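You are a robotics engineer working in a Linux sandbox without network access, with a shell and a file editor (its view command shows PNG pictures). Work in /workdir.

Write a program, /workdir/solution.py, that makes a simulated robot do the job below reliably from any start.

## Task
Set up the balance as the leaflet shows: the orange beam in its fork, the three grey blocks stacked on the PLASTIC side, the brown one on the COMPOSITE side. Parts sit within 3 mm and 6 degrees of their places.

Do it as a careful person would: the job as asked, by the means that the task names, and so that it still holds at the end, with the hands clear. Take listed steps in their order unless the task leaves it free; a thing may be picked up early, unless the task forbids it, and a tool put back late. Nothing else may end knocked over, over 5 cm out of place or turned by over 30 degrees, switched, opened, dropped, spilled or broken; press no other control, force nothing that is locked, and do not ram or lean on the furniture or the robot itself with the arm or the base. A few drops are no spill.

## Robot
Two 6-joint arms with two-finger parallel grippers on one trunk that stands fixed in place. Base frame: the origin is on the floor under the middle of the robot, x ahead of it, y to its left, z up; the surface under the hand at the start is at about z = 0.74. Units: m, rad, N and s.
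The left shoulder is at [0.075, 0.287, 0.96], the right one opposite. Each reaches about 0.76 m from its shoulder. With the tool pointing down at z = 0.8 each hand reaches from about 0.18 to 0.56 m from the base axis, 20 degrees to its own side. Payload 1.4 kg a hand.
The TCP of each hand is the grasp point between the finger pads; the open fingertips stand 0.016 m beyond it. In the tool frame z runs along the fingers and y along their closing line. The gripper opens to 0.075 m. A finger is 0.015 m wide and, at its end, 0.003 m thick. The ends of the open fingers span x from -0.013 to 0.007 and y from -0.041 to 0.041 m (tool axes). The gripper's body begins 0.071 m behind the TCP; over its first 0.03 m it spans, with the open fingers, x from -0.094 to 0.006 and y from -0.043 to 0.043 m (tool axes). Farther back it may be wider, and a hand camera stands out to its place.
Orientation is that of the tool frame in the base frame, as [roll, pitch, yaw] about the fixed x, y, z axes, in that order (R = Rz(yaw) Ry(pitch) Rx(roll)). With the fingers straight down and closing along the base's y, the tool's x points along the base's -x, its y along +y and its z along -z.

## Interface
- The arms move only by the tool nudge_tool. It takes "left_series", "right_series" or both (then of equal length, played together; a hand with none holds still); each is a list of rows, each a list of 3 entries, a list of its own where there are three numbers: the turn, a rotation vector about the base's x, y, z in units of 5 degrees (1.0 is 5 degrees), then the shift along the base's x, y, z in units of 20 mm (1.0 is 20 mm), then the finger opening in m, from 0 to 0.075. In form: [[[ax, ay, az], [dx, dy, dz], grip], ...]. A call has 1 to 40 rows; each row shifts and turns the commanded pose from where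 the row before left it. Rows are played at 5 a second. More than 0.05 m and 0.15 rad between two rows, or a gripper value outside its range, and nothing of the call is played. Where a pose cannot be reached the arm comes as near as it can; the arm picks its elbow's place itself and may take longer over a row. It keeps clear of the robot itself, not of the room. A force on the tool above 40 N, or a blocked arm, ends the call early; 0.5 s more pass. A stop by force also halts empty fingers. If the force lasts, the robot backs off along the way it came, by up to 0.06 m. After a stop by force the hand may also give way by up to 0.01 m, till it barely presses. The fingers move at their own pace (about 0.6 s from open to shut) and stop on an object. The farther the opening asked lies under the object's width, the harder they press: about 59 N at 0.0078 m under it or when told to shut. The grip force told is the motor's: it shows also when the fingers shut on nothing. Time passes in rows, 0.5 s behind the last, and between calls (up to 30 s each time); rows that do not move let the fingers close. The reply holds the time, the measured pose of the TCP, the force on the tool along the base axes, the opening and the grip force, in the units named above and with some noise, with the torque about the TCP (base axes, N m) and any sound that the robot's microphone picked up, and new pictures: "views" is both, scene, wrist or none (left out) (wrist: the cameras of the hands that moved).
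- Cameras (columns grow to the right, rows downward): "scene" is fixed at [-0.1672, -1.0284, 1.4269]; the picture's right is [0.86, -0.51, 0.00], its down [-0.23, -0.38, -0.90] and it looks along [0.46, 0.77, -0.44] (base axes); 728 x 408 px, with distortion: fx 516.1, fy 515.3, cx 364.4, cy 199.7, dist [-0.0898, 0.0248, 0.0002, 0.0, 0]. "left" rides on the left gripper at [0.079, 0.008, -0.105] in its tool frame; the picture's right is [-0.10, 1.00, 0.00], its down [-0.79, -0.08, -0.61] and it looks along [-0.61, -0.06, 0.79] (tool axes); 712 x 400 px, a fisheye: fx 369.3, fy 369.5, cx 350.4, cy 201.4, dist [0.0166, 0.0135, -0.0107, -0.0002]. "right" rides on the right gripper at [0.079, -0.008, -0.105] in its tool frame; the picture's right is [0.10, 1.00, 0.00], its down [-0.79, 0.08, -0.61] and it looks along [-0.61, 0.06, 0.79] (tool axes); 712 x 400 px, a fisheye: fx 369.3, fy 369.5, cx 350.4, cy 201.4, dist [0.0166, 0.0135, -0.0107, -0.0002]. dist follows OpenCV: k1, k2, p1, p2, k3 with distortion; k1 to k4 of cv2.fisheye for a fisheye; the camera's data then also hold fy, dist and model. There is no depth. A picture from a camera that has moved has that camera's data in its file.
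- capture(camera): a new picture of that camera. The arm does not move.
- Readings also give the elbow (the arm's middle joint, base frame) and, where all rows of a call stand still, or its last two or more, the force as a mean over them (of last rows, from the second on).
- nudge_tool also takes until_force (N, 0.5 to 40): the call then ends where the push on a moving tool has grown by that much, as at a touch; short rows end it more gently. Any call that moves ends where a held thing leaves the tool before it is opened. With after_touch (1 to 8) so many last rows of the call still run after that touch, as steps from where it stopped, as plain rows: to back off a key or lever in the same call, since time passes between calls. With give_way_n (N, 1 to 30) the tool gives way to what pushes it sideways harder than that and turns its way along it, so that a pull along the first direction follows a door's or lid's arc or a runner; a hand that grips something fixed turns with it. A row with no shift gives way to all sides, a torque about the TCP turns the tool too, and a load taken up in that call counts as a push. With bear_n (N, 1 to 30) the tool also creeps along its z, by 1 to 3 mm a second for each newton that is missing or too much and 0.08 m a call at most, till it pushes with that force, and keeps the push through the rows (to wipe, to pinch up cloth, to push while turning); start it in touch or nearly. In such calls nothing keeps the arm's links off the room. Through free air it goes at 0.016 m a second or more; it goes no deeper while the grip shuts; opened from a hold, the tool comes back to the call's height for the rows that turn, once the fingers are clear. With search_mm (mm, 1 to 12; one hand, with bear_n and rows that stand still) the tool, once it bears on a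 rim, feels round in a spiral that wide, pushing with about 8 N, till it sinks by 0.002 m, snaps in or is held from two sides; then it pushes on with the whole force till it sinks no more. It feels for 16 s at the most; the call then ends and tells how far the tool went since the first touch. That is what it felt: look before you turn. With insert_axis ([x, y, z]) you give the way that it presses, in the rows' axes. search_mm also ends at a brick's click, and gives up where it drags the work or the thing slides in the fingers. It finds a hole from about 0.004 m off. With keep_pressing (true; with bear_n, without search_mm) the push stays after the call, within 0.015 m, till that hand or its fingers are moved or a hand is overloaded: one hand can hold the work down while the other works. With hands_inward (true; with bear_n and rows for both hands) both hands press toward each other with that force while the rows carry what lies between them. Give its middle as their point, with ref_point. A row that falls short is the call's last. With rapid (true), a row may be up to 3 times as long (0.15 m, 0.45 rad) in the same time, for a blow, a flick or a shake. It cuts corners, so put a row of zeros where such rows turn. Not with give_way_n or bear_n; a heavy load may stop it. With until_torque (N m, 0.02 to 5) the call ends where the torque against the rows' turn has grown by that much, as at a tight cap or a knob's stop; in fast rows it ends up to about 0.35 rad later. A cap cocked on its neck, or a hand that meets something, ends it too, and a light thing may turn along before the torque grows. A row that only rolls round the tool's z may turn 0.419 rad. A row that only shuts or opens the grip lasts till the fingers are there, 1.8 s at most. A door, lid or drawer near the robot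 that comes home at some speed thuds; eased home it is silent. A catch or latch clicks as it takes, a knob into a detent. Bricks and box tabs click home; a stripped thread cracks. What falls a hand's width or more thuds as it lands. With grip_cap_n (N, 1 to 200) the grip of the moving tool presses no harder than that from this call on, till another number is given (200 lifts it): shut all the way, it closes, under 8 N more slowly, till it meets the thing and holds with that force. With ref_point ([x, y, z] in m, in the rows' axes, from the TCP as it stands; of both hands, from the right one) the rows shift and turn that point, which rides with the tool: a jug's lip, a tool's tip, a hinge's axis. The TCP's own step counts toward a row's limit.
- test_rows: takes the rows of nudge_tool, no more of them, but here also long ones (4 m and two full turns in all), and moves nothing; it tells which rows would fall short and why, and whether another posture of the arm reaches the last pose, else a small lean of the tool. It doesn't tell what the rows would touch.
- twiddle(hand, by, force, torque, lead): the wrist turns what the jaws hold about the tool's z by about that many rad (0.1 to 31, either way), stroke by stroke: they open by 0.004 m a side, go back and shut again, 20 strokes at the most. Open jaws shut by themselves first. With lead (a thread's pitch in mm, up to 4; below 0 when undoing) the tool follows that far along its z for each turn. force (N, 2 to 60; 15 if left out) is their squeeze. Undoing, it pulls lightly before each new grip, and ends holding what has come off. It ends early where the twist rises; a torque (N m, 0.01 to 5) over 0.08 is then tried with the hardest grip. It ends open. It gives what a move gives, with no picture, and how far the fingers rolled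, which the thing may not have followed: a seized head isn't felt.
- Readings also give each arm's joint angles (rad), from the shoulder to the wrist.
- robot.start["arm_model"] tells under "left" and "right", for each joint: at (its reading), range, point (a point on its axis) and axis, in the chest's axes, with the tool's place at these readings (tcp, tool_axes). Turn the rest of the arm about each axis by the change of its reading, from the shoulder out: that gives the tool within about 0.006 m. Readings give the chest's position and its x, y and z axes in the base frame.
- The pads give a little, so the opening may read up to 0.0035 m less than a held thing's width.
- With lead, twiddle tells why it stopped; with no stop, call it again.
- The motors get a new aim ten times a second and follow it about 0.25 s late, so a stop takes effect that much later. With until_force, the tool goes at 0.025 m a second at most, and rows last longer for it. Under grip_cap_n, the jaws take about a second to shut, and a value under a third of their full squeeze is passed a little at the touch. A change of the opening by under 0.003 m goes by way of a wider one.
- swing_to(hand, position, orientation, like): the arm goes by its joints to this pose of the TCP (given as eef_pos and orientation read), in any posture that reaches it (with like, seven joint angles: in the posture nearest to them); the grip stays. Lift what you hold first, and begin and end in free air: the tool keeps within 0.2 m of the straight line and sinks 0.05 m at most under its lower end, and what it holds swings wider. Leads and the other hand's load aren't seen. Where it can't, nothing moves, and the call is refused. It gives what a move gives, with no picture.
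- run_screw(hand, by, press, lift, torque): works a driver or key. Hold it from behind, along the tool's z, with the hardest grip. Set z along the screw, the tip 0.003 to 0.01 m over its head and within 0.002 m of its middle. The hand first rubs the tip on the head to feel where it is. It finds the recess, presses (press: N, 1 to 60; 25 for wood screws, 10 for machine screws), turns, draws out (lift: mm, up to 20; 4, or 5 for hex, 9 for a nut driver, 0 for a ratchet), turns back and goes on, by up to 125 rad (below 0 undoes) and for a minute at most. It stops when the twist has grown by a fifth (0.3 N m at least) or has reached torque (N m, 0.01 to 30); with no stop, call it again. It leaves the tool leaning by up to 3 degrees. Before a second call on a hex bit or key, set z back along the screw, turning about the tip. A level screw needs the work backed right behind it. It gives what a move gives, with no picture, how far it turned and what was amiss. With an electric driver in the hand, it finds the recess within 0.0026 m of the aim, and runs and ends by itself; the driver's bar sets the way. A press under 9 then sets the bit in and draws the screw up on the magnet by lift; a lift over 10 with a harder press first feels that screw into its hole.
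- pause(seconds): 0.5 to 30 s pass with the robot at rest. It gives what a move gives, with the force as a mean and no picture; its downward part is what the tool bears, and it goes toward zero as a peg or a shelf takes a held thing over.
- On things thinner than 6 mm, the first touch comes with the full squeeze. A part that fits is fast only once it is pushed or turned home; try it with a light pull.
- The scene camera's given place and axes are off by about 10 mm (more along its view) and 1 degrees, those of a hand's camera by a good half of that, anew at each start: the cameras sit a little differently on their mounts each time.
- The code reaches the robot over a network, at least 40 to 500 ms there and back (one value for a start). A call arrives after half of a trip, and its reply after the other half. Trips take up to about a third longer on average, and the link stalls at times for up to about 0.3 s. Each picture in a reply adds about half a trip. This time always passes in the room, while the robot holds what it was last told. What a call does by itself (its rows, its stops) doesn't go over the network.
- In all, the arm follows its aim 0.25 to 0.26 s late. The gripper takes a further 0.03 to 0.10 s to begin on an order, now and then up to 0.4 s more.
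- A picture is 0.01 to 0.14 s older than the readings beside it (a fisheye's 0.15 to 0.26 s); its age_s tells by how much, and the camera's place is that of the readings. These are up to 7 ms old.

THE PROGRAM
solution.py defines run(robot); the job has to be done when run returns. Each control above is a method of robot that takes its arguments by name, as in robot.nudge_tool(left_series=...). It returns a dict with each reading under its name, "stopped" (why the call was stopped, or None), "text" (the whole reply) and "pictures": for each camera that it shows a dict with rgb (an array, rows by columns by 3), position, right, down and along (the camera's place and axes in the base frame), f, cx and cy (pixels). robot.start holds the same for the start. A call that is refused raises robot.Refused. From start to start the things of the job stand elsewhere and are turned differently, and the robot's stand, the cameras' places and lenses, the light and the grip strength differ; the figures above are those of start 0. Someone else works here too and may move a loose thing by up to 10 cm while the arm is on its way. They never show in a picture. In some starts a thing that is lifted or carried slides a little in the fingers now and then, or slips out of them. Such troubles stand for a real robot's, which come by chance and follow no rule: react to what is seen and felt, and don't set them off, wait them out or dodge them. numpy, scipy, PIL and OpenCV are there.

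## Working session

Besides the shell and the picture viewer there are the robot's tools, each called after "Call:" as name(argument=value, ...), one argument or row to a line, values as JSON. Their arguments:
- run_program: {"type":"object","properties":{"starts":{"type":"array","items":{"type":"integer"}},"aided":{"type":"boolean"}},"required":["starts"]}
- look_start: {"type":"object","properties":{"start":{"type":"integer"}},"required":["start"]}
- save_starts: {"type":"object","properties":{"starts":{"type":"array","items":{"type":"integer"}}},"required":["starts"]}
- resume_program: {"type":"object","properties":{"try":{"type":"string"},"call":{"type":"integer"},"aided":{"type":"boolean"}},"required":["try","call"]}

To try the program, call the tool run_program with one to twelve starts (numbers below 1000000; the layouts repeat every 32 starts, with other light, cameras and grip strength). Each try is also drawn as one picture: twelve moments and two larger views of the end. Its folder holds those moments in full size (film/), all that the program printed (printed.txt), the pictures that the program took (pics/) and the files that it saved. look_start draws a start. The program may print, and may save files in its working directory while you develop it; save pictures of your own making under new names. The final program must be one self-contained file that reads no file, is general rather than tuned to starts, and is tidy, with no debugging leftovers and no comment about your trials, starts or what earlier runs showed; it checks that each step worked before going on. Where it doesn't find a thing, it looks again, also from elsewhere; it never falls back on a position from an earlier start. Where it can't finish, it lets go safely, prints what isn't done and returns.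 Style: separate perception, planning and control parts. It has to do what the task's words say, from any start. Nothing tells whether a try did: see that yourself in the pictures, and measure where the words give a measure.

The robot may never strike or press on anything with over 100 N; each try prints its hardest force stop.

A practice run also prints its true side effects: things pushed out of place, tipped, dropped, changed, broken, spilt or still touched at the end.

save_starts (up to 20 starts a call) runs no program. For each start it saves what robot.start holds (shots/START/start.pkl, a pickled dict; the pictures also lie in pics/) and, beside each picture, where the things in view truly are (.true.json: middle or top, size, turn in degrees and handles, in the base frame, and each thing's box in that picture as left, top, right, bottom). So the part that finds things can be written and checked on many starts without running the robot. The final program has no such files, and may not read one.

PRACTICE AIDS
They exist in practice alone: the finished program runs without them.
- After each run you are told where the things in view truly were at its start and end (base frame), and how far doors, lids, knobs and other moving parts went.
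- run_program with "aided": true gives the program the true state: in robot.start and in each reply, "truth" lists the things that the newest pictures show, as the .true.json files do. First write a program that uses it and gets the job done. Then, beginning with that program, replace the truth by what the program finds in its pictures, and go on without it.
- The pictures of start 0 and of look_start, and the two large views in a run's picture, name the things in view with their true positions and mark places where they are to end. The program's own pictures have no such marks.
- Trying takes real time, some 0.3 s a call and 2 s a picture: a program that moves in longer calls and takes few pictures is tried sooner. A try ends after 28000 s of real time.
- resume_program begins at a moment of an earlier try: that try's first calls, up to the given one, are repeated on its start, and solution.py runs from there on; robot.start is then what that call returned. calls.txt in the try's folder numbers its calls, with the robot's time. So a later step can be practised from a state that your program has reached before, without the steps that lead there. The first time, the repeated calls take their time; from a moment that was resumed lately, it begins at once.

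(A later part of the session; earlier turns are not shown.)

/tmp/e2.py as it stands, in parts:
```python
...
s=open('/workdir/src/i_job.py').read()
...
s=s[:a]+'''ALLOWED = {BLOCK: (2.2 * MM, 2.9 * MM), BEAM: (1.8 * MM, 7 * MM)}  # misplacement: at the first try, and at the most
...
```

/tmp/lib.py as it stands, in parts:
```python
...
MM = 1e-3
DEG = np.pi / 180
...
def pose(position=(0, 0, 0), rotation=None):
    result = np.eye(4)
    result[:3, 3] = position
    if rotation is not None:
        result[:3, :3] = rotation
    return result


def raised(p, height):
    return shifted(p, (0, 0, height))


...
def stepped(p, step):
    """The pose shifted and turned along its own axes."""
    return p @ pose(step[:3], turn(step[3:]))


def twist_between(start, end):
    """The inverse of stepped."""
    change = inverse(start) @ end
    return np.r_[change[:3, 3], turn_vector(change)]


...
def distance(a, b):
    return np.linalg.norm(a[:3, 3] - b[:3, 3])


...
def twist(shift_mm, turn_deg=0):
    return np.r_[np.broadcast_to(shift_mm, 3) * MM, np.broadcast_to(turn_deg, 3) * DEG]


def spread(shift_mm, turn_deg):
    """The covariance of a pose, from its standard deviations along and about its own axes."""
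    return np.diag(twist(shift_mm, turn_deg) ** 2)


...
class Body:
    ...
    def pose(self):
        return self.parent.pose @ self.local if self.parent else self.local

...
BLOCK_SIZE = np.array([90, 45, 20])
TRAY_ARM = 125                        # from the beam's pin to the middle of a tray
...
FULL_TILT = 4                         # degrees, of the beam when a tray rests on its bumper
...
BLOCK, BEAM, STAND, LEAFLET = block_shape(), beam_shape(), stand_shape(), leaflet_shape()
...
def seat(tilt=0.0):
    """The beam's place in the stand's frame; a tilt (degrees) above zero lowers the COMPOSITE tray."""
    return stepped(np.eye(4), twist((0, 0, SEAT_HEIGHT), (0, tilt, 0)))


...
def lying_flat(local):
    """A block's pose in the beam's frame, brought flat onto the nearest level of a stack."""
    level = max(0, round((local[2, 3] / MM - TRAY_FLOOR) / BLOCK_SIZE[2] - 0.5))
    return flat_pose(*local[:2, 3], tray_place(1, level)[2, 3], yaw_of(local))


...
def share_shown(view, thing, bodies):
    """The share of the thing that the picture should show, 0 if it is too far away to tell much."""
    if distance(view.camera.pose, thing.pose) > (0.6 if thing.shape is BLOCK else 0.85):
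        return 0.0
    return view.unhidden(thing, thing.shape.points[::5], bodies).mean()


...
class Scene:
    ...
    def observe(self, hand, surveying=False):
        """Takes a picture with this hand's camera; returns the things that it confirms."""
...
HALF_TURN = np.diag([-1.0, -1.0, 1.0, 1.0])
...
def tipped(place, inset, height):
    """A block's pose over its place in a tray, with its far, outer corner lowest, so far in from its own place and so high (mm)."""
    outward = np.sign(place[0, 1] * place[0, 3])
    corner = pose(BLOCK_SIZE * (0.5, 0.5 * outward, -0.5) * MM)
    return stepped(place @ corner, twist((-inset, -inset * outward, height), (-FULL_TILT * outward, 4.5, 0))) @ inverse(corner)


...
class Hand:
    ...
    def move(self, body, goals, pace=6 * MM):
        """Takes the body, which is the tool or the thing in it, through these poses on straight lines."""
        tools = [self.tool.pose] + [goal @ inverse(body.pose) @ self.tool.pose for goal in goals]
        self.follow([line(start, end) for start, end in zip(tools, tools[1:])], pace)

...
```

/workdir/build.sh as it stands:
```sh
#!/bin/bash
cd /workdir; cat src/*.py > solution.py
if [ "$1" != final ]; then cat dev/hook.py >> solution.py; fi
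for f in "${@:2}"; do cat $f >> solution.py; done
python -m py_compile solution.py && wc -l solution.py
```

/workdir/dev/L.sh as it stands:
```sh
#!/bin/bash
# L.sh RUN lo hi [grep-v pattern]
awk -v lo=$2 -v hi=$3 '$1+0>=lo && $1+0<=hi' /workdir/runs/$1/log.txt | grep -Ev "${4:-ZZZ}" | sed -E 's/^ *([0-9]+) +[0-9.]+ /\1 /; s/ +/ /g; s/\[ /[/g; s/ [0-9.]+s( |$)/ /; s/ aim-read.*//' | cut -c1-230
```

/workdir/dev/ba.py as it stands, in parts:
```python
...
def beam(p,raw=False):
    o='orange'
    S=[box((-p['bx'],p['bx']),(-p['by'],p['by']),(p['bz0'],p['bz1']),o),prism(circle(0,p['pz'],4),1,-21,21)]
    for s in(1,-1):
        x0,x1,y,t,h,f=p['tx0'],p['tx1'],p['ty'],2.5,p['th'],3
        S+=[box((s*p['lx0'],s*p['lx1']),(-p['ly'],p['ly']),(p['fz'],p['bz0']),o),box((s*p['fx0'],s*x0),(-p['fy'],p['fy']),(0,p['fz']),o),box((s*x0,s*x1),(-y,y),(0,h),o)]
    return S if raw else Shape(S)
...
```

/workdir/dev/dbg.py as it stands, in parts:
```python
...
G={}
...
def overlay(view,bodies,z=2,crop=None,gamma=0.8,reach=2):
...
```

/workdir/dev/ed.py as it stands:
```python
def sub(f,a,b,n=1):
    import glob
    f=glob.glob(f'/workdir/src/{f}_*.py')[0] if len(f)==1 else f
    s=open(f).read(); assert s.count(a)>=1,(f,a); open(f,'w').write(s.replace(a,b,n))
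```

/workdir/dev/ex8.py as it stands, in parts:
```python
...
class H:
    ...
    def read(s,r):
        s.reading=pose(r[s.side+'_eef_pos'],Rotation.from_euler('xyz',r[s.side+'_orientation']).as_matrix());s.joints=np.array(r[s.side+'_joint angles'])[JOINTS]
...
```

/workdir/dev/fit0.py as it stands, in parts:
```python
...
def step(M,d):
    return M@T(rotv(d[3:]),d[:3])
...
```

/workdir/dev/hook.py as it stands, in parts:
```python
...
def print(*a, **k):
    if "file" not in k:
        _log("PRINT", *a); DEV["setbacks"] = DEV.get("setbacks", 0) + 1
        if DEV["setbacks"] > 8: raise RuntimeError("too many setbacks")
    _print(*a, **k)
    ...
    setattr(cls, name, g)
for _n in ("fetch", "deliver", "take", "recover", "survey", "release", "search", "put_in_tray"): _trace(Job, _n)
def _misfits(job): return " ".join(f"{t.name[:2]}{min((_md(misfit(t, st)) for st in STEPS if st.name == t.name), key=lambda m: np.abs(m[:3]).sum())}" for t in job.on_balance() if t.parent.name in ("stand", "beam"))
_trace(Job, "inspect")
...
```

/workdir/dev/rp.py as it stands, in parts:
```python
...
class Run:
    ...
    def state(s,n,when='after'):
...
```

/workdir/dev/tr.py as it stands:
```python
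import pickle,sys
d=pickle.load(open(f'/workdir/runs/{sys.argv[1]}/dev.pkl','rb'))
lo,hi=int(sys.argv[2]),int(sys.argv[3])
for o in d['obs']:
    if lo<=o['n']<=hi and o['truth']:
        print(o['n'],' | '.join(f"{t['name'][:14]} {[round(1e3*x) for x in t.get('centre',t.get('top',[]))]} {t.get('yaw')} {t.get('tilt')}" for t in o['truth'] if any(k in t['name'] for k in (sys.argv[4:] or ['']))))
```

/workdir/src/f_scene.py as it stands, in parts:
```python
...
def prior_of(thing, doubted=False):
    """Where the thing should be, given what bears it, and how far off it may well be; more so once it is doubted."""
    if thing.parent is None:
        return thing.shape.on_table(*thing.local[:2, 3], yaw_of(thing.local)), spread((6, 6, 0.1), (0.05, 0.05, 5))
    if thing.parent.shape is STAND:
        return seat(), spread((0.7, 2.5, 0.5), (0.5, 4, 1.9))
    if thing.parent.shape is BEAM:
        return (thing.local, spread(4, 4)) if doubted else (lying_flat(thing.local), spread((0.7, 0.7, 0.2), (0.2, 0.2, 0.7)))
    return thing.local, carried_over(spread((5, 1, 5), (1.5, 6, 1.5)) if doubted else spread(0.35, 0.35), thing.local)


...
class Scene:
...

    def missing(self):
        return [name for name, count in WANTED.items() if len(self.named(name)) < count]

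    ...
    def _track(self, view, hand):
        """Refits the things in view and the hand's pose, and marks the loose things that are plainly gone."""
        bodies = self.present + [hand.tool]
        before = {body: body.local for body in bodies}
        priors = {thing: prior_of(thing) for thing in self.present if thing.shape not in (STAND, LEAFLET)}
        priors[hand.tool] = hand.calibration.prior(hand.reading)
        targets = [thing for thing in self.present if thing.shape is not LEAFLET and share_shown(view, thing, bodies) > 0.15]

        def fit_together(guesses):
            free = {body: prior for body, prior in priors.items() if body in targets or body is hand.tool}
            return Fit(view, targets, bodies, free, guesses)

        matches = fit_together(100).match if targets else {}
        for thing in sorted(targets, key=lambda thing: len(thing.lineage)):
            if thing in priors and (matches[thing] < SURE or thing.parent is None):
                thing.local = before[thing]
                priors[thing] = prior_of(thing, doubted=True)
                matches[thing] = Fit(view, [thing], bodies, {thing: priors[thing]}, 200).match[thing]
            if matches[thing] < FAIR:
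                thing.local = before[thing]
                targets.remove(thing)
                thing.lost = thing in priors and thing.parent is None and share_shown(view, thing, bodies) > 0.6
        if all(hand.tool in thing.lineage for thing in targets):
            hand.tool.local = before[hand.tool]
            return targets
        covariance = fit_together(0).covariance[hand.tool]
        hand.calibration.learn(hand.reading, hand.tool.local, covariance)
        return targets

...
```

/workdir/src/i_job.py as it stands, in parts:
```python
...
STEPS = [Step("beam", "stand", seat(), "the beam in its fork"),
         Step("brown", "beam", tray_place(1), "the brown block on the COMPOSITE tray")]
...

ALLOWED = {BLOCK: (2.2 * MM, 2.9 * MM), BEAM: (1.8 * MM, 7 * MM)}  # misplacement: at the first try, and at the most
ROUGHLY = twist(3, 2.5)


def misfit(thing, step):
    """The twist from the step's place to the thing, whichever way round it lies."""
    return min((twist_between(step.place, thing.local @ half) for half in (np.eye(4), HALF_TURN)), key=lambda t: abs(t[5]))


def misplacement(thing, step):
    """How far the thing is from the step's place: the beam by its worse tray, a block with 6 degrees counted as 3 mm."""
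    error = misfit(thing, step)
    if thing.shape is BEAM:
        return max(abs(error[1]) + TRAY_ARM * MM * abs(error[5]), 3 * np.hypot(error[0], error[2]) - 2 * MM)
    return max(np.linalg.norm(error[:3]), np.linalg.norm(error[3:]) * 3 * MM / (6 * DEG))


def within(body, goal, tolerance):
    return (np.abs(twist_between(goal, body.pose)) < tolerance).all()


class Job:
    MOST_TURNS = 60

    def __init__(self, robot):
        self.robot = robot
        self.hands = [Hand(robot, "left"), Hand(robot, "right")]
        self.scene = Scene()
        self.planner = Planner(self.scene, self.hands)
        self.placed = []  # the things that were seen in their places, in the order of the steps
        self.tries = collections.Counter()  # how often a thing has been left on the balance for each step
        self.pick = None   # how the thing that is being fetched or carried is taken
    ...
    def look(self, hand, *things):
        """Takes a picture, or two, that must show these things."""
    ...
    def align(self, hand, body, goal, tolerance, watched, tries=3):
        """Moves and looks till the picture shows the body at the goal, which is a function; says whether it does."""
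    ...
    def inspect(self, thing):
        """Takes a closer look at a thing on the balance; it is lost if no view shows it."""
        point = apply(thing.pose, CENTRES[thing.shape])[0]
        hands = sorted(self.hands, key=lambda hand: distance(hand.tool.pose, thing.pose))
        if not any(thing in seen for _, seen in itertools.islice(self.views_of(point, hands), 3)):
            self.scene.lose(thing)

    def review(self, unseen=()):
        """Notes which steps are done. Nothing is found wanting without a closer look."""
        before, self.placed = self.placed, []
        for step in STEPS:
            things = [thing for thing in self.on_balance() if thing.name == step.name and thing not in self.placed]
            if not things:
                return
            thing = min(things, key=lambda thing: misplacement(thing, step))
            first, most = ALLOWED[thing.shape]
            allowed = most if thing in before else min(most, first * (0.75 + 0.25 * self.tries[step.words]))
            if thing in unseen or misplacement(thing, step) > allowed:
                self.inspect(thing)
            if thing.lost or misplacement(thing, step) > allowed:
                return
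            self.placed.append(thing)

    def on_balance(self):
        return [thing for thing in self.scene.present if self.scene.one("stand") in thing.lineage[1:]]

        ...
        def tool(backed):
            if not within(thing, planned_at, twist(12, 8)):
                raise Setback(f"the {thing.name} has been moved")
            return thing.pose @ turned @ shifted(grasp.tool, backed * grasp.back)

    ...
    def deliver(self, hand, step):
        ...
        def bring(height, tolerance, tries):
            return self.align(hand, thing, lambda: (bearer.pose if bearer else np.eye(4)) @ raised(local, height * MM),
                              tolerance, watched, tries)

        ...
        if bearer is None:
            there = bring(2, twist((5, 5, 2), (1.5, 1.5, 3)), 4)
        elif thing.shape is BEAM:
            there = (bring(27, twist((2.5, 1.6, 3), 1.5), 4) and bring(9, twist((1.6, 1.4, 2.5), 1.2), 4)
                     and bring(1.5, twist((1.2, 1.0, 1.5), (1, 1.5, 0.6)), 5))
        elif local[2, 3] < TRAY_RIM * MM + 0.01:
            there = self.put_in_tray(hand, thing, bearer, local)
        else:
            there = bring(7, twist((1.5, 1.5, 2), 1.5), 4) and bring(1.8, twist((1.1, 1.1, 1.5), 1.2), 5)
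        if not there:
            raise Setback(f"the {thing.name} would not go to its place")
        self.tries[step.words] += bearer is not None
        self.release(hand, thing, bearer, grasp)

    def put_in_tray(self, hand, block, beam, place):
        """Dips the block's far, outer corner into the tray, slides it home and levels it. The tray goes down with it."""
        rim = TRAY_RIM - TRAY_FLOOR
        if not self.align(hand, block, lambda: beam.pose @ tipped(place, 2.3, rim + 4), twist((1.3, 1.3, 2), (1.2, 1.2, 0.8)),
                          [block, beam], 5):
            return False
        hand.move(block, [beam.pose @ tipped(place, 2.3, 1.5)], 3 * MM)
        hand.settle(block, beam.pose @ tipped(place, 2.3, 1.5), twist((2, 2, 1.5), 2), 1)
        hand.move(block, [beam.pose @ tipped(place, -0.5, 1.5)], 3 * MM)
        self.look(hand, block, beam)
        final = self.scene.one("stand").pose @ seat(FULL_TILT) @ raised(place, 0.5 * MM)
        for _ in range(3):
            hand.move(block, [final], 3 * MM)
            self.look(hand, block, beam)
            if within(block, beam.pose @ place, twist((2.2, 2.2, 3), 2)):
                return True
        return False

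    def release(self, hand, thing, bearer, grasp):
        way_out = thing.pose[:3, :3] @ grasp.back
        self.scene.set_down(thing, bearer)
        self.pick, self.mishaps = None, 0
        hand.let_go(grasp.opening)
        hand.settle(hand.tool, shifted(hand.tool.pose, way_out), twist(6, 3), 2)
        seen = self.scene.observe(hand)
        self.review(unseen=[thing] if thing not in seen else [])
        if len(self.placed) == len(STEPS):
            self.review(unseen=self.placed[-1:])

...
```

View /tmp/a.png

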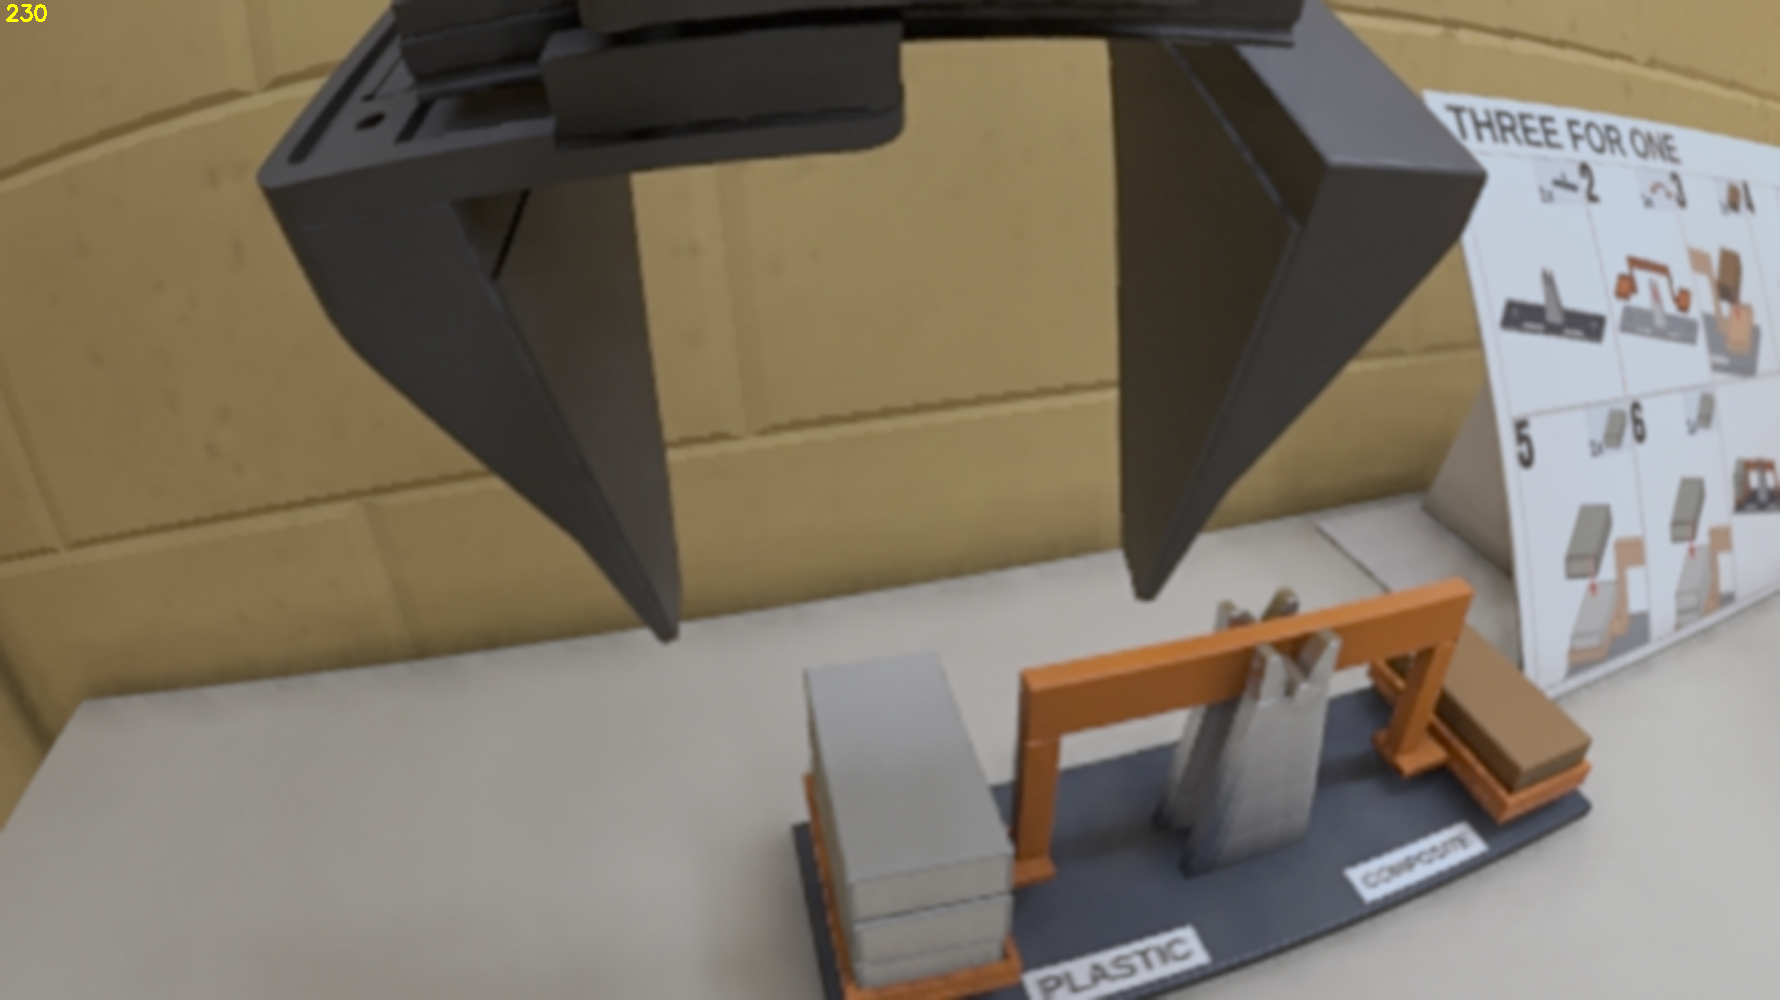

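```bash
cd /workdir/dev && export OMP_NUM_THREADS=1 && cat > f1.py <<'E'
from rp import *
import rp
def trace(run,n,zoom=5,which=0):
    R=Run(run);sc,h=R.state(n,'before');F=G['Fit'];o=F.__init__;ims=[]
    def g(s,view,targets,bodies,priors,guesses=0):
        o(s,view,targets,bodies,priors,guesses)
        print(guesses,' '.join(f"{t.name[:2]}:{s.match[t]:.2f}/{s.seen[t]}" for t in targets), round(s.merit))
        cr=[t for t in sc.present if t.name=='grey' and t.parent is not None]
        ims.append(np.ascontiguousarray(overlay(view,bodies,zoom,crop=cr,gamma=0.7)))
    F.__init__=g;sc.observe(h);F.__init__=o
    return ims
if __name__=='__main__':
    ims=[]
    for a in sys.argv[1:]:
        r,n,k=a.split(':');I=trace(r,int(n));ims+=[I[int(x)] for x in k.split(',')]
    H=max(i.shape[0] for i in ims);cv2.imwrite('/tmp/a.png',np.hstack([np.pad(i,((0,H-i.shape[0]),(0,4),(0,0))) for i in ims])[...,::-1])
E
python f1.py 017_start10:230:0,1 017_start3:209:0
```

```text
100 st:0.93/426 be:0.98/308 gr:1.00/29 br:0.99/86 gr:0.78/142 gr:0.90/89 574
200 gr:1.00/89 53
0 st:0.94/426 be:0.98/309 gr:1.00/29 br:0.99/86 gr:0.98/142 gr:0.91/65 593
100 be:0.99/120 gr:0.83/109 gr:0.98/178 220
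0 be:0.99/120 gr:0.84/108 gr:0.98/178 222
40 :0.24/123 -20
40 :0.31/120 -11
40 :0.26/121 -17
40 :0.22/123 -22
40 :0.21/122 -23
40 :0.25/122 -18
```

View /tmp/a.png

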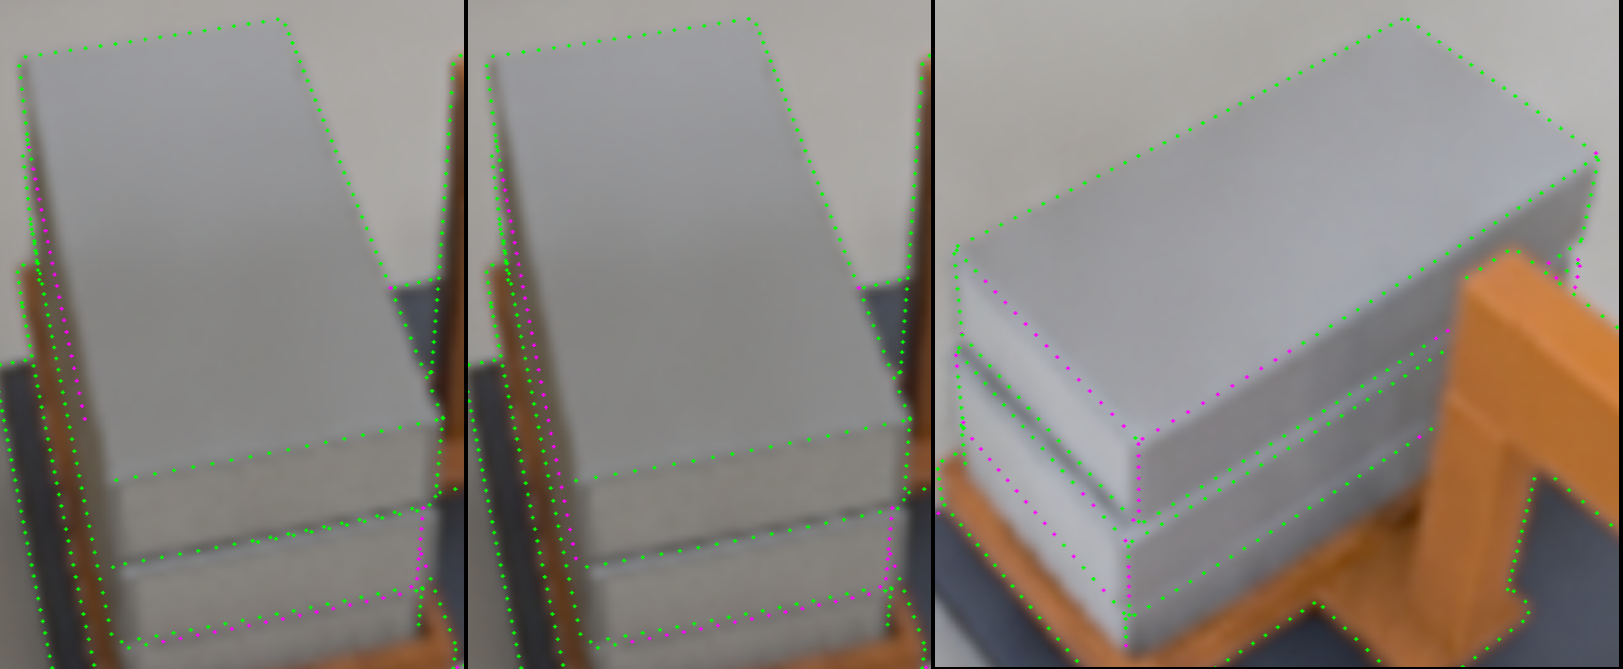

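```bash
cd /workdir && dev/L.sh 017_start24 26 40 | cut -c1-170; python dev/tr.py 017_start24 26 34 beam; echo;  dev/L.sh 017_start24 80 88 | cut -c1-170; python dev/tr.py 017_start24 80 87 compos; dev/L.sh 017_start24 123 130 | cut -c1-170
```

```text
26 shut 52.3 
27 move [-0.1 -0.2 1.6 0.1 -0.2 -0. ]
28 look l [0. 0. -0. 0. 0. 0.] be:1.00/311 inhand [-2.5 0. 0.3 -0.2 -0.4 0.1]
28 deliver left the beam in its fork
28 route [416.1 511.8 793.4] [416.1 511.8 913.4] [535.8 166.9 913.4] -> [535.8 166.9 821. ] 
29 REPLY stopped in row 11 (left hand): the held thing left the tool; the commanded pose is now the measured one ['stopped in row 11 (left hand): the held thing left the 
29 PRINT Setback: the left arm was stopped (stopped in row 11 (left hand): the held thing left the tool; the commanded pose is now the measured one).
29 recover
31 move [14.1 0.5 3.2 -0.1 2.3 0. ]
32 move [3. 0.7 -0.3 -0.2 0.6 0.1]
33 look l [0. -0. 0. 0. 0. 0.] 
33 review 0 placed 
33 search
33 route [424.6 514.4 955.3] [424.6 514.4 955.3] [478.6 414.9 895.7] -> [478.6 414.9 895.7] 
33 route [424.6 514.4 955.3] [424.6 514.4 955.3] [478.6 414.9 895.7] -> [478.6 414.9 895.7] 
35 look l [0.8 1.2 -1.3 0.2 -0.1 0.1] st:0.99/136 be:0.99/339 
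35 fetch the beam in its fork
35 choose_pick left beam at [506.1 430. 812.2] grasp 12 turned 180 
35 route [475.3 415.9 894.6] [475.3 415.9 894.6] [402.5 517.5 850.8] -> [402.5 517.5 800.8] 
38 look l [0.3 -0.6 0.7 -0.1 0.2 -0.1] be:1.00/434 
39 move [-3.2 0.5 0.9 -0. -0.1 0. ]
40 move [2.6 0.1 1.7 0. -0. 0. ]
28 orange beam [517, 421, 814] 121.0 0
33 orange beam [513, 428, 781] 117.0 0

80 move [-0.1 -0.2 0.3 -0.2 -0. -0.1]
81 look r [-1.2 -1.1 1.2 -0.1 0.1 0.1] st:0.88/302 gr:0.94/128 gr:0.91/148 br:0.99/139 be:0.83/151 | beam [0.3 0.2 -0.1 0.1 -0.2 0.1]
81 align True [0.1 -1.1 0.6 -0.2 0.6 -0.1] 
81 take right brown 
82 shut 44.3 
83 REPLY stopped in row 8 (right hand): the held thing left the tool; the commanded pose is now the measured one ['stopped in row 8 (right hand): the held thing left the 
83 PRINT Setback: the right arm was stopped (stopped in row 8 (right hand): the held thing left the tool; the commanded pose is now the measured one).
83 recover
85 move [1. -0. 1.4 -0.6 -0. 0.3]
86 look r [1.9 0.3 0.7 0.1 -0.2 -0.1] st:0.88/239 gr:0.98/41 gr:0.97/146 be:0.95/221 br:1.00/121 | beam [-0.2 -0.4 -0.1 -0.2 0.2 0.6]
86 review 1 placed be[-0.2 -0.4 -0.1 -0.2 0.2 0.6] 
86 fetch the brown block on the COMPOSITE tray
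86 choose_pick right brown at [415.8 -284.8 749.8] grasp 0 turned 0 
86 route [410.9 -314.6 832.1] [410.9 -314.6 832.1] [406.8 -331.6 856.6] -> [406.8 -331.6 806.6] 
81 composite bloc [415, -284, 750] -12.0 0
86 composite bloc [418, -286, 750] -11.0 0
123 shut 43.9 
124 move [0.7 0.2 1. -0.5 0. 0.3]
125 look l [0.3 0.5 0.7 -0. 0. -0. ] st:0.93/272 gr:0.95/111 gr:1.00/48 be:0.95/294 br:0.93/56 | beam [0.2 0.1 -0.1 -0.2 3.7 -0.2] inhand [2.3 -0. 0.9 -0.5 0.1 -0.4]
125 deliver left grey block 1 on the PLASTIC tray
125 route [405.2 19.5 786.4] [405.2 19.5 906.4] [537.5 169.5 906.4] -> [537.5 169.5 825.7] 
126 REPLY stopped in row 9 (left hand): the held thing left the tool; the commanded pose is now the measured one ['stopped in row 9 (left hand): the held thing left the t
126 PRINT Setback: the left arm was stopped (stopped in row 9 (left hand): the held thing left the tool; the commanded pose is now the measured one).
126 recover
128 move [-1.1 1.2 -1.6 0.1 -0. 0.1]
129 look l [0.2 -0.6 -0.7 -0.3 -0. -0.1] st:0.89/467 be:1.00/403 br:0.95/82 | beam [0.4 -0.7 0.7 0. 3.7 -0.2]
129 review 2 placed be[0.4 -0.7 0.7 0. 3.7 -0.2] br[-1.5 -0.9 0.3 0. -0.2 0.9] 
129 search
129 route [404.6 19.4 922. ] [404.6 19.4 922. ] [395.6 66.5 895.7] -> [395.6 66.5 895.7] 
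129 route [404.6 19.4 922. ] [404.6 19.4 922. ] [395.6 66.5 895.7] -> [395.6 66.5 895.7] 
```

```bash
cd /workdir && cat > /tmp/e3.py <<'E'
import sys; sys.path.insert(0,'/workdir/dev')
from ed import sub
sub('f','''        return (thing.local, spread(4, 4)) if doubted else (lying_flat(thing.local), spread((0.7, 0.7, 0.2), (0.2, 0.2, 0.7)))
''','''        play = 4 if doubted else 0.7
        return lying_flat(thing.local), spread((play, play, 0.2), (0.2, 0.2, play))
''')
sub('f','''    def missing(self):''','''    def covered(self, thing):
        """Whether another block lies on this one, which then shows too little of itself to be measured."""
        return any(other.parent is thing.parent and other.shape is thing.shape is BLOCK
                   and np.linalg.norm(other.pose[:3, 3] - thing.pose[:3, 3] - (0, 0, BLOCK_SIZE[2] * MM)) < 12 * MM
                   for other in self.present)

    def missing(self):''')
sub('f','''        targets = [thing for thing in self.present if thing.shape is not LEAFLET and share_shown(view, thing, bodies) > 0.15]
''','''        targets = [thing for thing in self.present
                   if thing.shape is not LEAFLET and not self.covered(thing) and share_shown(view, thing, bodies) > 0.15]
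''')
s=open('/workdir/src/i_job.py').read()
a=s.index('ALLOWED ='); b=s.index('def within(')
s=s[:a]+'''ROUGHLY = twist(3, 2.5)


def misfit(thing, step):
    """The twist from the step's place to the thing, whichever way round it lies."""
    return min((twist_between(step.place, thing.local @ half) for half in (np.eye(4), HALF_TURN)), key=lambda t: abs(t[5]))


def sits(thing, step):
    """Whether the thing is as near to the step's place as the job asks."""
    error = misfit(thing, step)
    return np.linalg.norm(error[:3]) < 2.9 * MM and np.linalg.norm(error[3:]) < 5.5 * DEG


def is_neat(thing, step):
    """Whether it is so with some room to spare, also as seen from the stand; after the last step the beam is level."""
    error = misfit(thing, step)
    if thing.shape is BEAM:
        return abs(error[1]) + TRAY_ARM * MM * abs(error[5]) < 1.8 * MM
    tilt = 0 if step is STEPS[-1] else twist_between(seat(), thing.parent.local)[4] / DEG
    return max(np.linalg.norm(error[:3]), distance(thing.parent.local @ thing.local, seat(tilt) @ step.place)) < 2.4 * MM


def half_centred(beam, level=False):
    """The beam's pose, drawn halfway to the middle of its fork, and level if so asked."""
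    error = twist_between(seat(), beam.local)
    return beam.parent.pose @ stepped(seat(), error * (0.5, 0.5, 1, 1, not level, 0.5))


'''+s[b:]
open('/workdir/src/i_job.py','w').write(s)
sub('i','''            thing = min(things, key=lambda thing: misplacement(thing, step))
            first, most = ALLOWED[thing.shape]
            allowed = most if thing in before else min(most, first * (0.75 + 0.25 * self.tries[step.words]))
            if thing in unseen or misplacement(thing, step) > allowed:
                self.inspect(thing)
            if thing.lost or misplacement(thing, step) > allowed:
                return
            self.placed.append(thing)
''','''            thing = min(things, key=lambda thing: distance(thing.local, step.place))
            checks = [sits] if thing in before or self.tries[step.words] > 2 else [sits, is_neat]
            if (thing in unseen or not all(check(thing, step) for check in checks)) and not self.scene.covered(thing):
                self.inspect(thing)
            if thing.lost or not all(check(thing, step) for check in checks):
                return
            self.placed.append(thing)
''')
sub('i','''            there = bring(7, twist((1.5, 1.5, 2), 1.5), 4) and bring(1.8, twist((1.1, 1.1, 1.5), 1.2), 5)
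''','''            there = self.put_on_stack(hand, thing, bearer, local, step is STEPS[-1])
''')
s=open('/workdir/src/i_job.py').read()
a=s.index('        hand.move(block, [beam.pose @ tipped(place, -0.5'); b=s.index('    def release(')
s=s[:a]+'''        hand.move(block, [beam.pose @ tipped(place, 0, 1.5)], 3 * MM)
        self.look(hand, block, beam)
        final = beam.parent.pose @ seat(FULL_TILT) @ raised(place, 0.5 * MM)
        for leeway in (1.2, 1.2, 1.5, 2.5):
            hand.move(block, [final], 3 * MM)
            self.look(hand, block, beam)
            if within(block, beam.pose @ place, twist((2.2, 2.2, 3), 2)) and within(block, final, twist((leeway, leeway, 3), 2)):
                return True
        return False

    def put_on_stack(self, hand, block, beam, place, last):
        """Brings the block just over the one under it. The last one then goes down with the stack till the beam is level."""
        stages = [(7, False, twist((1.5, 1.5, 2), 1.5)), (1.5, False, twist((1.1, 1.1, 1.5), 1.2))]
        if last:
            stages.append((0, True, twist((1.3, 1.3, 1.0), 1.2)))
        return all(self.align(hand, block, lambda: half_centred(beam, level) @ raised(place, height * MM), tolerance, [block, beam], 5)
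                   for height, level, tolerance in stages)

'''+s[b:]
open('/workdir/src/i_job.py','w').write(s)
sub('/workdir/dev/hook.py','"put_in_tray")','"put_in_tray", "put_on_stack")')
sub('/workdir/dev/hook.py','''for t in job.on_balance() if t.parent.name in''','''for t in sorted(job.on_balance(), key=lambda t: (t.name, t.local[2, 3])) if t.parent.name in''')
E
python /tmp/e3.py && ./build.sh && cat > dev/S.sh <<'E'
#!/bin/bash
# S.sh 'glob' : setbacks, redos and end state of each try
for d in /workdir/runs/$1; do echo "== $(basename $d) $(grep -c ' look ' $d/log.txt) looks: $(grep -E "PRINT|inspect|choose_pick|release|Error" $d/log.txt | sed -E 's/^ *([0-9]+) +[0-9.]+ /\1 /; s/ +/ /g; s/choose_pick (.)[a-z]* (..)[a-z]* at.*grasp ([0-9]+).*/\1\3\2/; s/release [a-z]* [a-z]* (stand|beam) */+/; s/release.*/_/; s/inspect (..).*/?\1/; s/PRINT Setback: the/!/; s/arm was stopped .*left the tool.*/SLIP/; s/ where it should be//' | awk '{ if ($2 ~ /^[+_]/) printf "%s", $2; else printf " %s", $0 }' | sed -E 's/([0-9]+) ([lr?])/\1\2/g' | cut -c1-600)"; done
E
chmod +x dev/S.sh; dev/S.sh '017*'
```

```text
1719 solution.py
== 017_start0 66 looks:  18l0be+ 42r1br_ 62r0br+ 86l0gr+ 114l0gr+ 137l0gr+ 163?gr
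== 017_start1 81 looks:  18l4be+ 42?be 44r0br 52 ! right camera does not show the brown. 54r0br+ 80l0gr+ 114r0gr_ 136l0gr+ 165r0gr_ 184l0gr+ 212?gr
== 017_start10 109 looks:  18l12be+ 45r0br+ 73l0gr+ 103r0gr_ 123?br 125l0gr+ 156r0gr_ 175l0gr+ 203?gr 205l0gr+ 228?gr 230l0gr+ 256?gr 258l0gr+ 286?gr
== 017_start13 85 looks:  18l0be+ 42r1br_ 62r0br+ 86l0gr+ 122l0gr+ 147r1gr_ 166l0gr+ 190?gr 192l0gr+ 213?gr
== 017_start2 65 looks:  18l4be+ 43r0br+ 69l0gr+ 99l0gr+ 121r0gr_ 140l0gr+ 171?gr
== 017_start24 85 looks:  18l12be 29 ! left SLIP 35l12be+ 72r0br 83 ! right SLIP 86r0br+ 111l0gr 126 ! left SLIP 131l0gr+ 156l0gr+ 178r0gr_ 201l0gr+ 233?gr
== 017_start3 78 looks:  18l1be+ 45r1br_ 65r0br+ 93r0gr+ 121r1gr_ 140l0gr+ 169r9gr+ 205?gr 207?gr
== 017_start5 64 looks:  18l1be+ 54r0br+ 81l0gr+ 115l0gr+ 142r0gr+ 171?gr
```

Call:
run_program(
  starts=[4,7,8,9,12,18,20,23],
  aided=true,
)

```text
start 4: the program ran to its end; ended at 536 s after 252 calls; force stops 0; side effects: none; picture: runs/018_start4/film.png
truly, at the start (base frame, m): orange beam middle [0.528, 0.308, 0.781], turned -129.0 degrees; plastic block middle [0.405, -0.239, 0.75], turned -25.0 degrees; plastic block middle [0.391, -0.462, 0.75], turned -80.0 degrees; plastic block middle [0.373, -0.008, 0.75], turned -148.0 degrees; composite block middle [0.429, -0.34, 0.75], turned 90.0 degrees; balance stand middle [0.527, -0.06, 0.796], turned -90.0 degrees; balance leaflet middle [0.646, -0.445, 0.873], turned -90.0 degrees
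truly, at the end (base frame, m): orange beam middle [0.527, -0.06, 0.807], turned 90.0 degrees; plastic block middle [0.527, 0.064, 0.799], turned -91.0 degrees; plastic block middle [0.528, 0.065, 0.819], turned -90.0 degrees; plastic block middle [0.526, 0.065, 0.779], turned -90.0 degrees; composite block middle [0.526, -0.185, 0.781], turned 90.0 degrees; balance leaflet middle [0.646, -0.445, 0.873], turned -90.0 degrees
truly, parts that move: vice jaw slides from 0 (shut) to 80 (open) mm: -0 at the start, -0 to -0 on the way, -0 at the end
Setback: the left arm was stopped (stopped in row 10 (left hand): the held thing left the tool; the commanded pose is now the measured one).
Setback: the right arm was stopped (stopped in row 8 (right hand): the held thing left the tool; the commanded pose is now the measured one).
calls 252 time 535.5 placed 5

start 7: the program ran to its end; ended at 602 s after 244 calls; force stops 0; side effects: none; picture: runs/018_start7/film.png
truly, at the start (base frame, m): orange beam middle [0.41, 0.374, 0.781], turned -75.0 degrees; plastic block middle [0.418, -0.447, 0.75], turned 92.0 degrees; plastic block middle [0.417, -0.25, 0.75], turned -23.0 degrees; plastic block middle [0.317, 0.001, 0.75], turned -82.0 degrees; composite block middle [0.342, -0.132, 0.75], turned 94.0 degrees; balance stand middle [0.477, 0.04, 0.796], turned -90.0 degrees; balance leaflet middle [0.596, -0.345, 0.873], turned -90.0 degrees
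truly, at the end (base frame, m): orange beam middle [0.478, 0.04, 0.807], turned -90.0 degrees; plastic block middle [0.478, 0.165, 0.819], turned -90.0 degrees; plastic block middle [0.477, 0.165, 0.799], turned -90.0 degrees; plastic block middle [0.478, 0.165, 0.78], turned -90.0 degrees; composite block middle [0.476, -0.085, 0.78], turned 90.0 degrees; balance leaflet middle [0.596, -0.345, 0.873], turned -90.0 degrees; vice jaw middle [0.082, -0.73, 0.95], slid to -0.0 (shut 0.0, open 0.08)
truly, parts that move: vice jaw slides from 0 (shut) to 80 (open) mm: -0 at the start, -0 to -0 on the way, -0 at the end; vice screw bar turns from 0 (shut) to 200 (open) degrees: -0 at the start, -0 to -0 on the way, -0 at the end
calls 244 time 601.5 placed 5

start 8: the program ran to its end; ended at 519 s after 250 calls; force stops 0; side effects: none; picture: runs/018_start8/film.png
truly, at the start (base frame, m): orange beam middle [0.34, 0.248, 0.781], turned 88.0 degrees; plastic block middle [0.332, -0.147, 0.75], turned -33.0 degrees; plastic block middle [0.371, -0.388, 0.75], turned -16.0 degrees; plastic block middle [0.332, 0.024, 0.75], turned -40.0 degrees; composite block middle [0.369, -0.274, 0.75], turned -46.0 degrees; balance stand middle [0.477, 0.04, 0.796], turned -90.0 degrees; balance leaflet middle [0.596, -0.345, 0.873], turned -90.0 degrees
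truly, at the end (base frame, m): orange beam middle [0.477, 0.04, 0.807], turned -91.0 degrees; plastic block middle [0.478, 0.165, 0.78], turned 90.0 degrees; plastic block middle [0.479, 0.165, 0.82], turned -91.0 degrees; plastic block middle [0.478, 0.164, 0.8], turned 89.0 degrees; composite block middle [0.475, -0.084, 0.78], turned -91.0 degrees; balance leaflet middle [0.596, -0.345, 0.873], turned -90.0 degrees; vice jaw middle [0.082, -0.73, 0.95], slid to -0.0 (shut 0.0, open 0.08); vice screw bar middle [0.008, -0.73, 0.926], turned to -0.0 degrees (shut 0.0, open 200.0)
truly, parts that move: vice jaw slides from 0 (shut) to 80 (open) mm: -0 at the start, -0 to -0 on the way, -0 at the end; vice screw bar turns from 0 (shut) to 200 (open) degrees: -0 at the start, -0 to -0 on the way, -0 at the end
Setback: the left camera does not show the beam where it should be.
Setback: the grey would not go to its place.
calls 250 time 518.9 placed 5

start 9: the program ran to its end; ended at 454 s after 224 calls; force stops 0; side effects: none; picture: runs/018_start9/film.png
truly, at the start (base frame, m): orange beam middle [0.465, 0.462, 0.781], turned 117.0 degrees; plastic block middle [0.383, -0.057, 0.75], turned 80.0 degrees; plastic block middle [0.36, -0.264, 0.75], turned -166.0 degrees; plastic block middle [0.396, 0.037, 0.75], turned -59.0 degrees; composite block middle [0.468, -0.261, 0.75], turned 130.0 degrees; balance stand middle [0.527, 0.09, 0.796], turned -90.0 degrees; balance leaflet middle [0.646, -0.295, 0.873], turned -90.0 degrees
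truly, at the end (base frame, m): orange beam middle [0.527, 0.09, 0.807], turned 90.0 degrees; plastic block middle [0.525, 0.215, 0.8], turned 90.0 degrees; plastic block middle [0.526, 0.215, 0.82], turned 90.0 degrees; plastic block middle [0.526, 0.215, 0.78], turned -90.0 degrees; composite block middle [0.528, -0.035, 0.78], turned 90.0 degrees; vice jaw middle [0.132, -0.68, 0.95], slid to -0.0 (shut 0.0, open 0.08); vice screw bar middle [0.058, -0.68, 0.926], turned to -0.0 degrees (shut 0.0, open 200.0); balance leaflet middle [0.646, -0.295, 0.873], turned -90.0 degrees
truly, parts that move: vice jaw slides from 0 (shut) to 80 (open) mm: -0 at the start, -0 to -0 on the way, -0 at the end; vice screw bar turns from 0 (shut) to 200 (open) degrees: -0 at the start, -0 to -0 on the way, -0 at the end
Setback: the brown would not go to its place.
calls 224 time 453.5 placed 5

start 12: the program ran to its end; ended at 517 s after 200 calls; force stops 0; side effects: none; picture: runs/018_start12/film.png
truly, at the start (base frame, m): orange beam middle [0.587, 0.474, 0.781], turned -124.0 degrees; plastic block middle [0.417, -0.063, 0.75], turned 61.0 degrees; plastic block middle [0.46, -0.289, 0.75], turned -163.0 degrees; plastic block middle [0.476, 0.171, 0.75], turned 10.0 degrees; composite block middle [0.536, -0.144, 0.75], turned 151.0 degrees; balance stand middle [0.577, 0.14, 0.796], turned -90.0 degrees; balance leaflet middle [0.696, -0.245, 0.873], turned -90.0 degrees
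truly, at the end (base frame, m): orange beam middle [0.577, 0.14, 0.807], turned -90.0 degrees; plastic block middle [0.576, 0.265, 0.802], turned 90.0 degrees; plastic block middle [0.576, 0.265, 0.822], turned -90.0 degrees; plastic block middle [0.577, 0.266, 0.782], turned 90.0 degrees; composite block middle [0.576, 0.016, 0.778], turned 90.0 degrees; vice jaw middle [0.182, -0.63, 0.95], slid to -0.0 (shut 0.0, open 0.08)
truly, parts that move: vice jaw slides from 0 (shut) to 80 (open) mm: -0 at the start, -0 to -0 on the way, -0 at the end; vice screw bar turns from 0 (shut) to 200 (open) degrees: -0 at the start, -0 to -0 on the way, -0 at the end
calls 200 time 517.2 placed 5

start 18: the program ran to its end; ended at 512 s after 210 calls; force stops 0; side effects: none; picture: runs/018_start18/film.png
truly, at the start (base frame, m): orange beam middle [0.62, 0.44, 0.781], turned -132.0 degrees; plastic block middle [0.486, -0.039, 0.75], turned -65.0 degrees; plastic block middle [0.485, -0.351, 0.75], turned -179.0 degrees; plastic block middle [0.496, 0.1, 0.75], turned -114.0 degrees; composite block middle [0.514, -0.218, 0.75], turned -109.0 degrees; balance stand middle [0.627, 0.09, 0.796], turned -90.0 degrees
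truly, at the end (base frame, m): orange beam middle [0.626, 0.09, 0.807], turned 90.0 degrees; plastic block middle [0.626, 0.214, 0.801], turned -91.0 degrees; plastic block middle [0.627, 0.214, 0.821], turned 90.0 degrees; plastic block middle [0.627, 0.215, 0.781], turned -90.0 degrees; composite block middle [0.624, -0.035, 0.779], turned -91.0 degrees; vice jaw middle [0.232, -0.68, 0.95], slid to -0.0 (shut 0.0, open 0.08); vice screw bar middle [0.158, -0.68, 0.926], turned to -0.0 degrees (shut 0.0, open 200.0)
truly, parts that move: vice jaw slides from 0 (shut) to 80 (open) mm: -0 at the start, -0 to -0 on the way, -0 at the end; vice screw bar turns from 0 (shut) to 200 (open) degrees: -0 at the start, -0 to -0 on the way, -0 at the end
calls 210 time 511.9 placed 5

start 20: the program ran to its end; ended at 4931 s after 1664 calls; force stops 0; side effects: none; picture: runs/018_start20/film.png
truly, at the start (base frame, m): orange beam middle [0.723, 0.278, 0.781], turned 89.0 degrees; plastic block middle [0.499, -0.352, 0.75], turned -81.0 degrees; plastic block middle [0.51, -0.549, 0.75], turned -96.0 degrees; plastic block middle [0.482, -0.107, 0.75], turned -131.0 degrees; composite block middle [0.555, -0.438, 0.75], turned 76.0 degrees; vice jaw middle [0.232, -0.83, 0.95], slid to -0.0 (shut 0.0, open 0.08); vice screw bar middle [0.157, -0.83, 0.926], turned to -0.0 degrees (shut 0.0, open 200.0); balance stand middle [0.627, -0.06, 0.796], turned -90.0 degrees
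truly, at the end (base frame, m): orange beam middle [0.625, -0.06, 0.807], turned 89.0 degrees; plastic block middle [0.492, -0.324, 0.75], turned -75.0 degrees; plastic block middle [0.51, -0.549, 0.75], turned -96.0 degrees; plastic block middle [0.482, -0.107, 0.75], turned -131.0 degrees; composite block middle [0.495, -0.375, 0.762], turned -165.0 degrees; balance leaflet middle [0.746, -0.445, 0.873], turned -90.0 degrees
truly, parts that move: vice jaw slides from 0 (shut) to 80 (open) mm: -0 at the start, -0 to -0 on the way, -0 at the end; vice screw bar turns from 0 (shut) to 200 (open) degrees: -0 at the start, -0 to -0 on the way, -0 at the end
Setback: the right arm was stopped (stopped in row 13 (right hand): the held thing left the tool; the commanded pose is now the measured one).
Setback: the left arm was stopped (stopped in row 9 (left hand): the arm was blocked; the commanded pose is now the measured one).
Setback: the left arm was stopped (stopped in row 8 (left hand): the arm was blocked; the commanded pose is now the measured one).
Setback: the left arm was stopped (stopped in row 8 (left hand): the arm was blocked; the commanded pose is now the measured one).
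Setback: the left arm was stopped (stopped in row 8 (left hand): the arm was blocked; the commanded pose is now the measured one).
Setback: the left arm was stopped (stopped in row 8 (left hand): the arm was blocked; the commanded pose is now the measured one).
Setback: the left arm was stopped (stopped in row 8 (left hand): the arm was blocked; the commanded pose is now the measured one).
Not done: the brown block on the COMPOSITE tray.
ution.py", line 1634, in run
    Job(robot).work()
    ~~~~~~~~~~~~~~~^^
  File "solution.py", line 1630, in work
    print(f"Not done: {step.words}.")
    ~~~~~^^^^^^^^^^^^^^^^^^^^^^^^^^^^
  File "solution.py", line 1647, in print
    if DEV["setbacks"] > 8: raise RuntimeError("too many setbacks")
                            ^^^^^^^^^^^^^^^^^^^^^^^^^^^^^^^^^^^^^^^
RuntimeError: too many setbacks

calls 1664 time 4930.4 placed 1

start 23: the program ran to its end; ended at 1371 s after 777 calls; force stops 0; side effects: balance composite is still touched; picture: runs/018_start23/film.png
truly, at the start (base frame, m): orange beam middle [0.683, 0.532, 0.781], turned -68.0 degrees; plastic block middle [0.493, 0.032, 0.75], turned -119.0 degrees; plastic block middle [0.485, -0.341, 0.75], turned 29.0 degrees; plastic block middle [0.49, 0.209, 0.75], turned 144.0 degrees; composite block middle [0.554, -0.219, 0.75], turned 113.0 degrees; balance stand middle [0.627, 0.14, 0.796], turned -90.0 degrees
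truly, at the end (base frame, m): orange beam middle [0.629, 0.14, 0.807], turned -90.0 degrees; plastic block middle [0.493, 0.032, 0.75], turned -119.0 degrees; plastic block middle [0.485, -0.341, 0.75], turned 29.0 degrees; plastic block middle [0.49, 0.209, 0.75], turned 144.0 degrees; composite block middle [0.556, -0.071, 0.772], turned 52.0 degrees; balance stand middle [0.627, 0.14, 0.796], turned -90.0 degrees; balance leaflet middle [0.733, -0.251, 0.873], turned -89.0 degrees
truly, parts that move: vice jaw slides from 0 (shut) to 80 (open) mm: -0 at the start, -0 to -0 on the way, -0 at the end; vice screw bar turns from 0 (shut) to 200 (open) degrees: -0 at the start, -0 to -0 on the way, -0 at the end
Setback: the brown would not go to its place.
Setback: the brown would not go to its place.
Setback: the brown would not go to its place.
Setback: the brown would not go to its place.
Setback: the brown would not go to its place.
un
    Job(robot).work()
    ~~~~~~~~~~~~~~~^^
  File "solution.py", line 1628, in work
    self.park(hand)
    ~~~~~~~~~^^^^^^
  File "solution.py", line 1382, in park
    self.go(hand, hand.aloft())
    ~~~~~~~^^^^^^^^^^^^^^^^^^^^
  File "solution.py", line 1373, in go
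    raise Setback(f"there is no free way for the {hand.side} hand")
<run_path>.Setback: there is no free way for the right hand

calls 777 time 1371.0 placed 1
```

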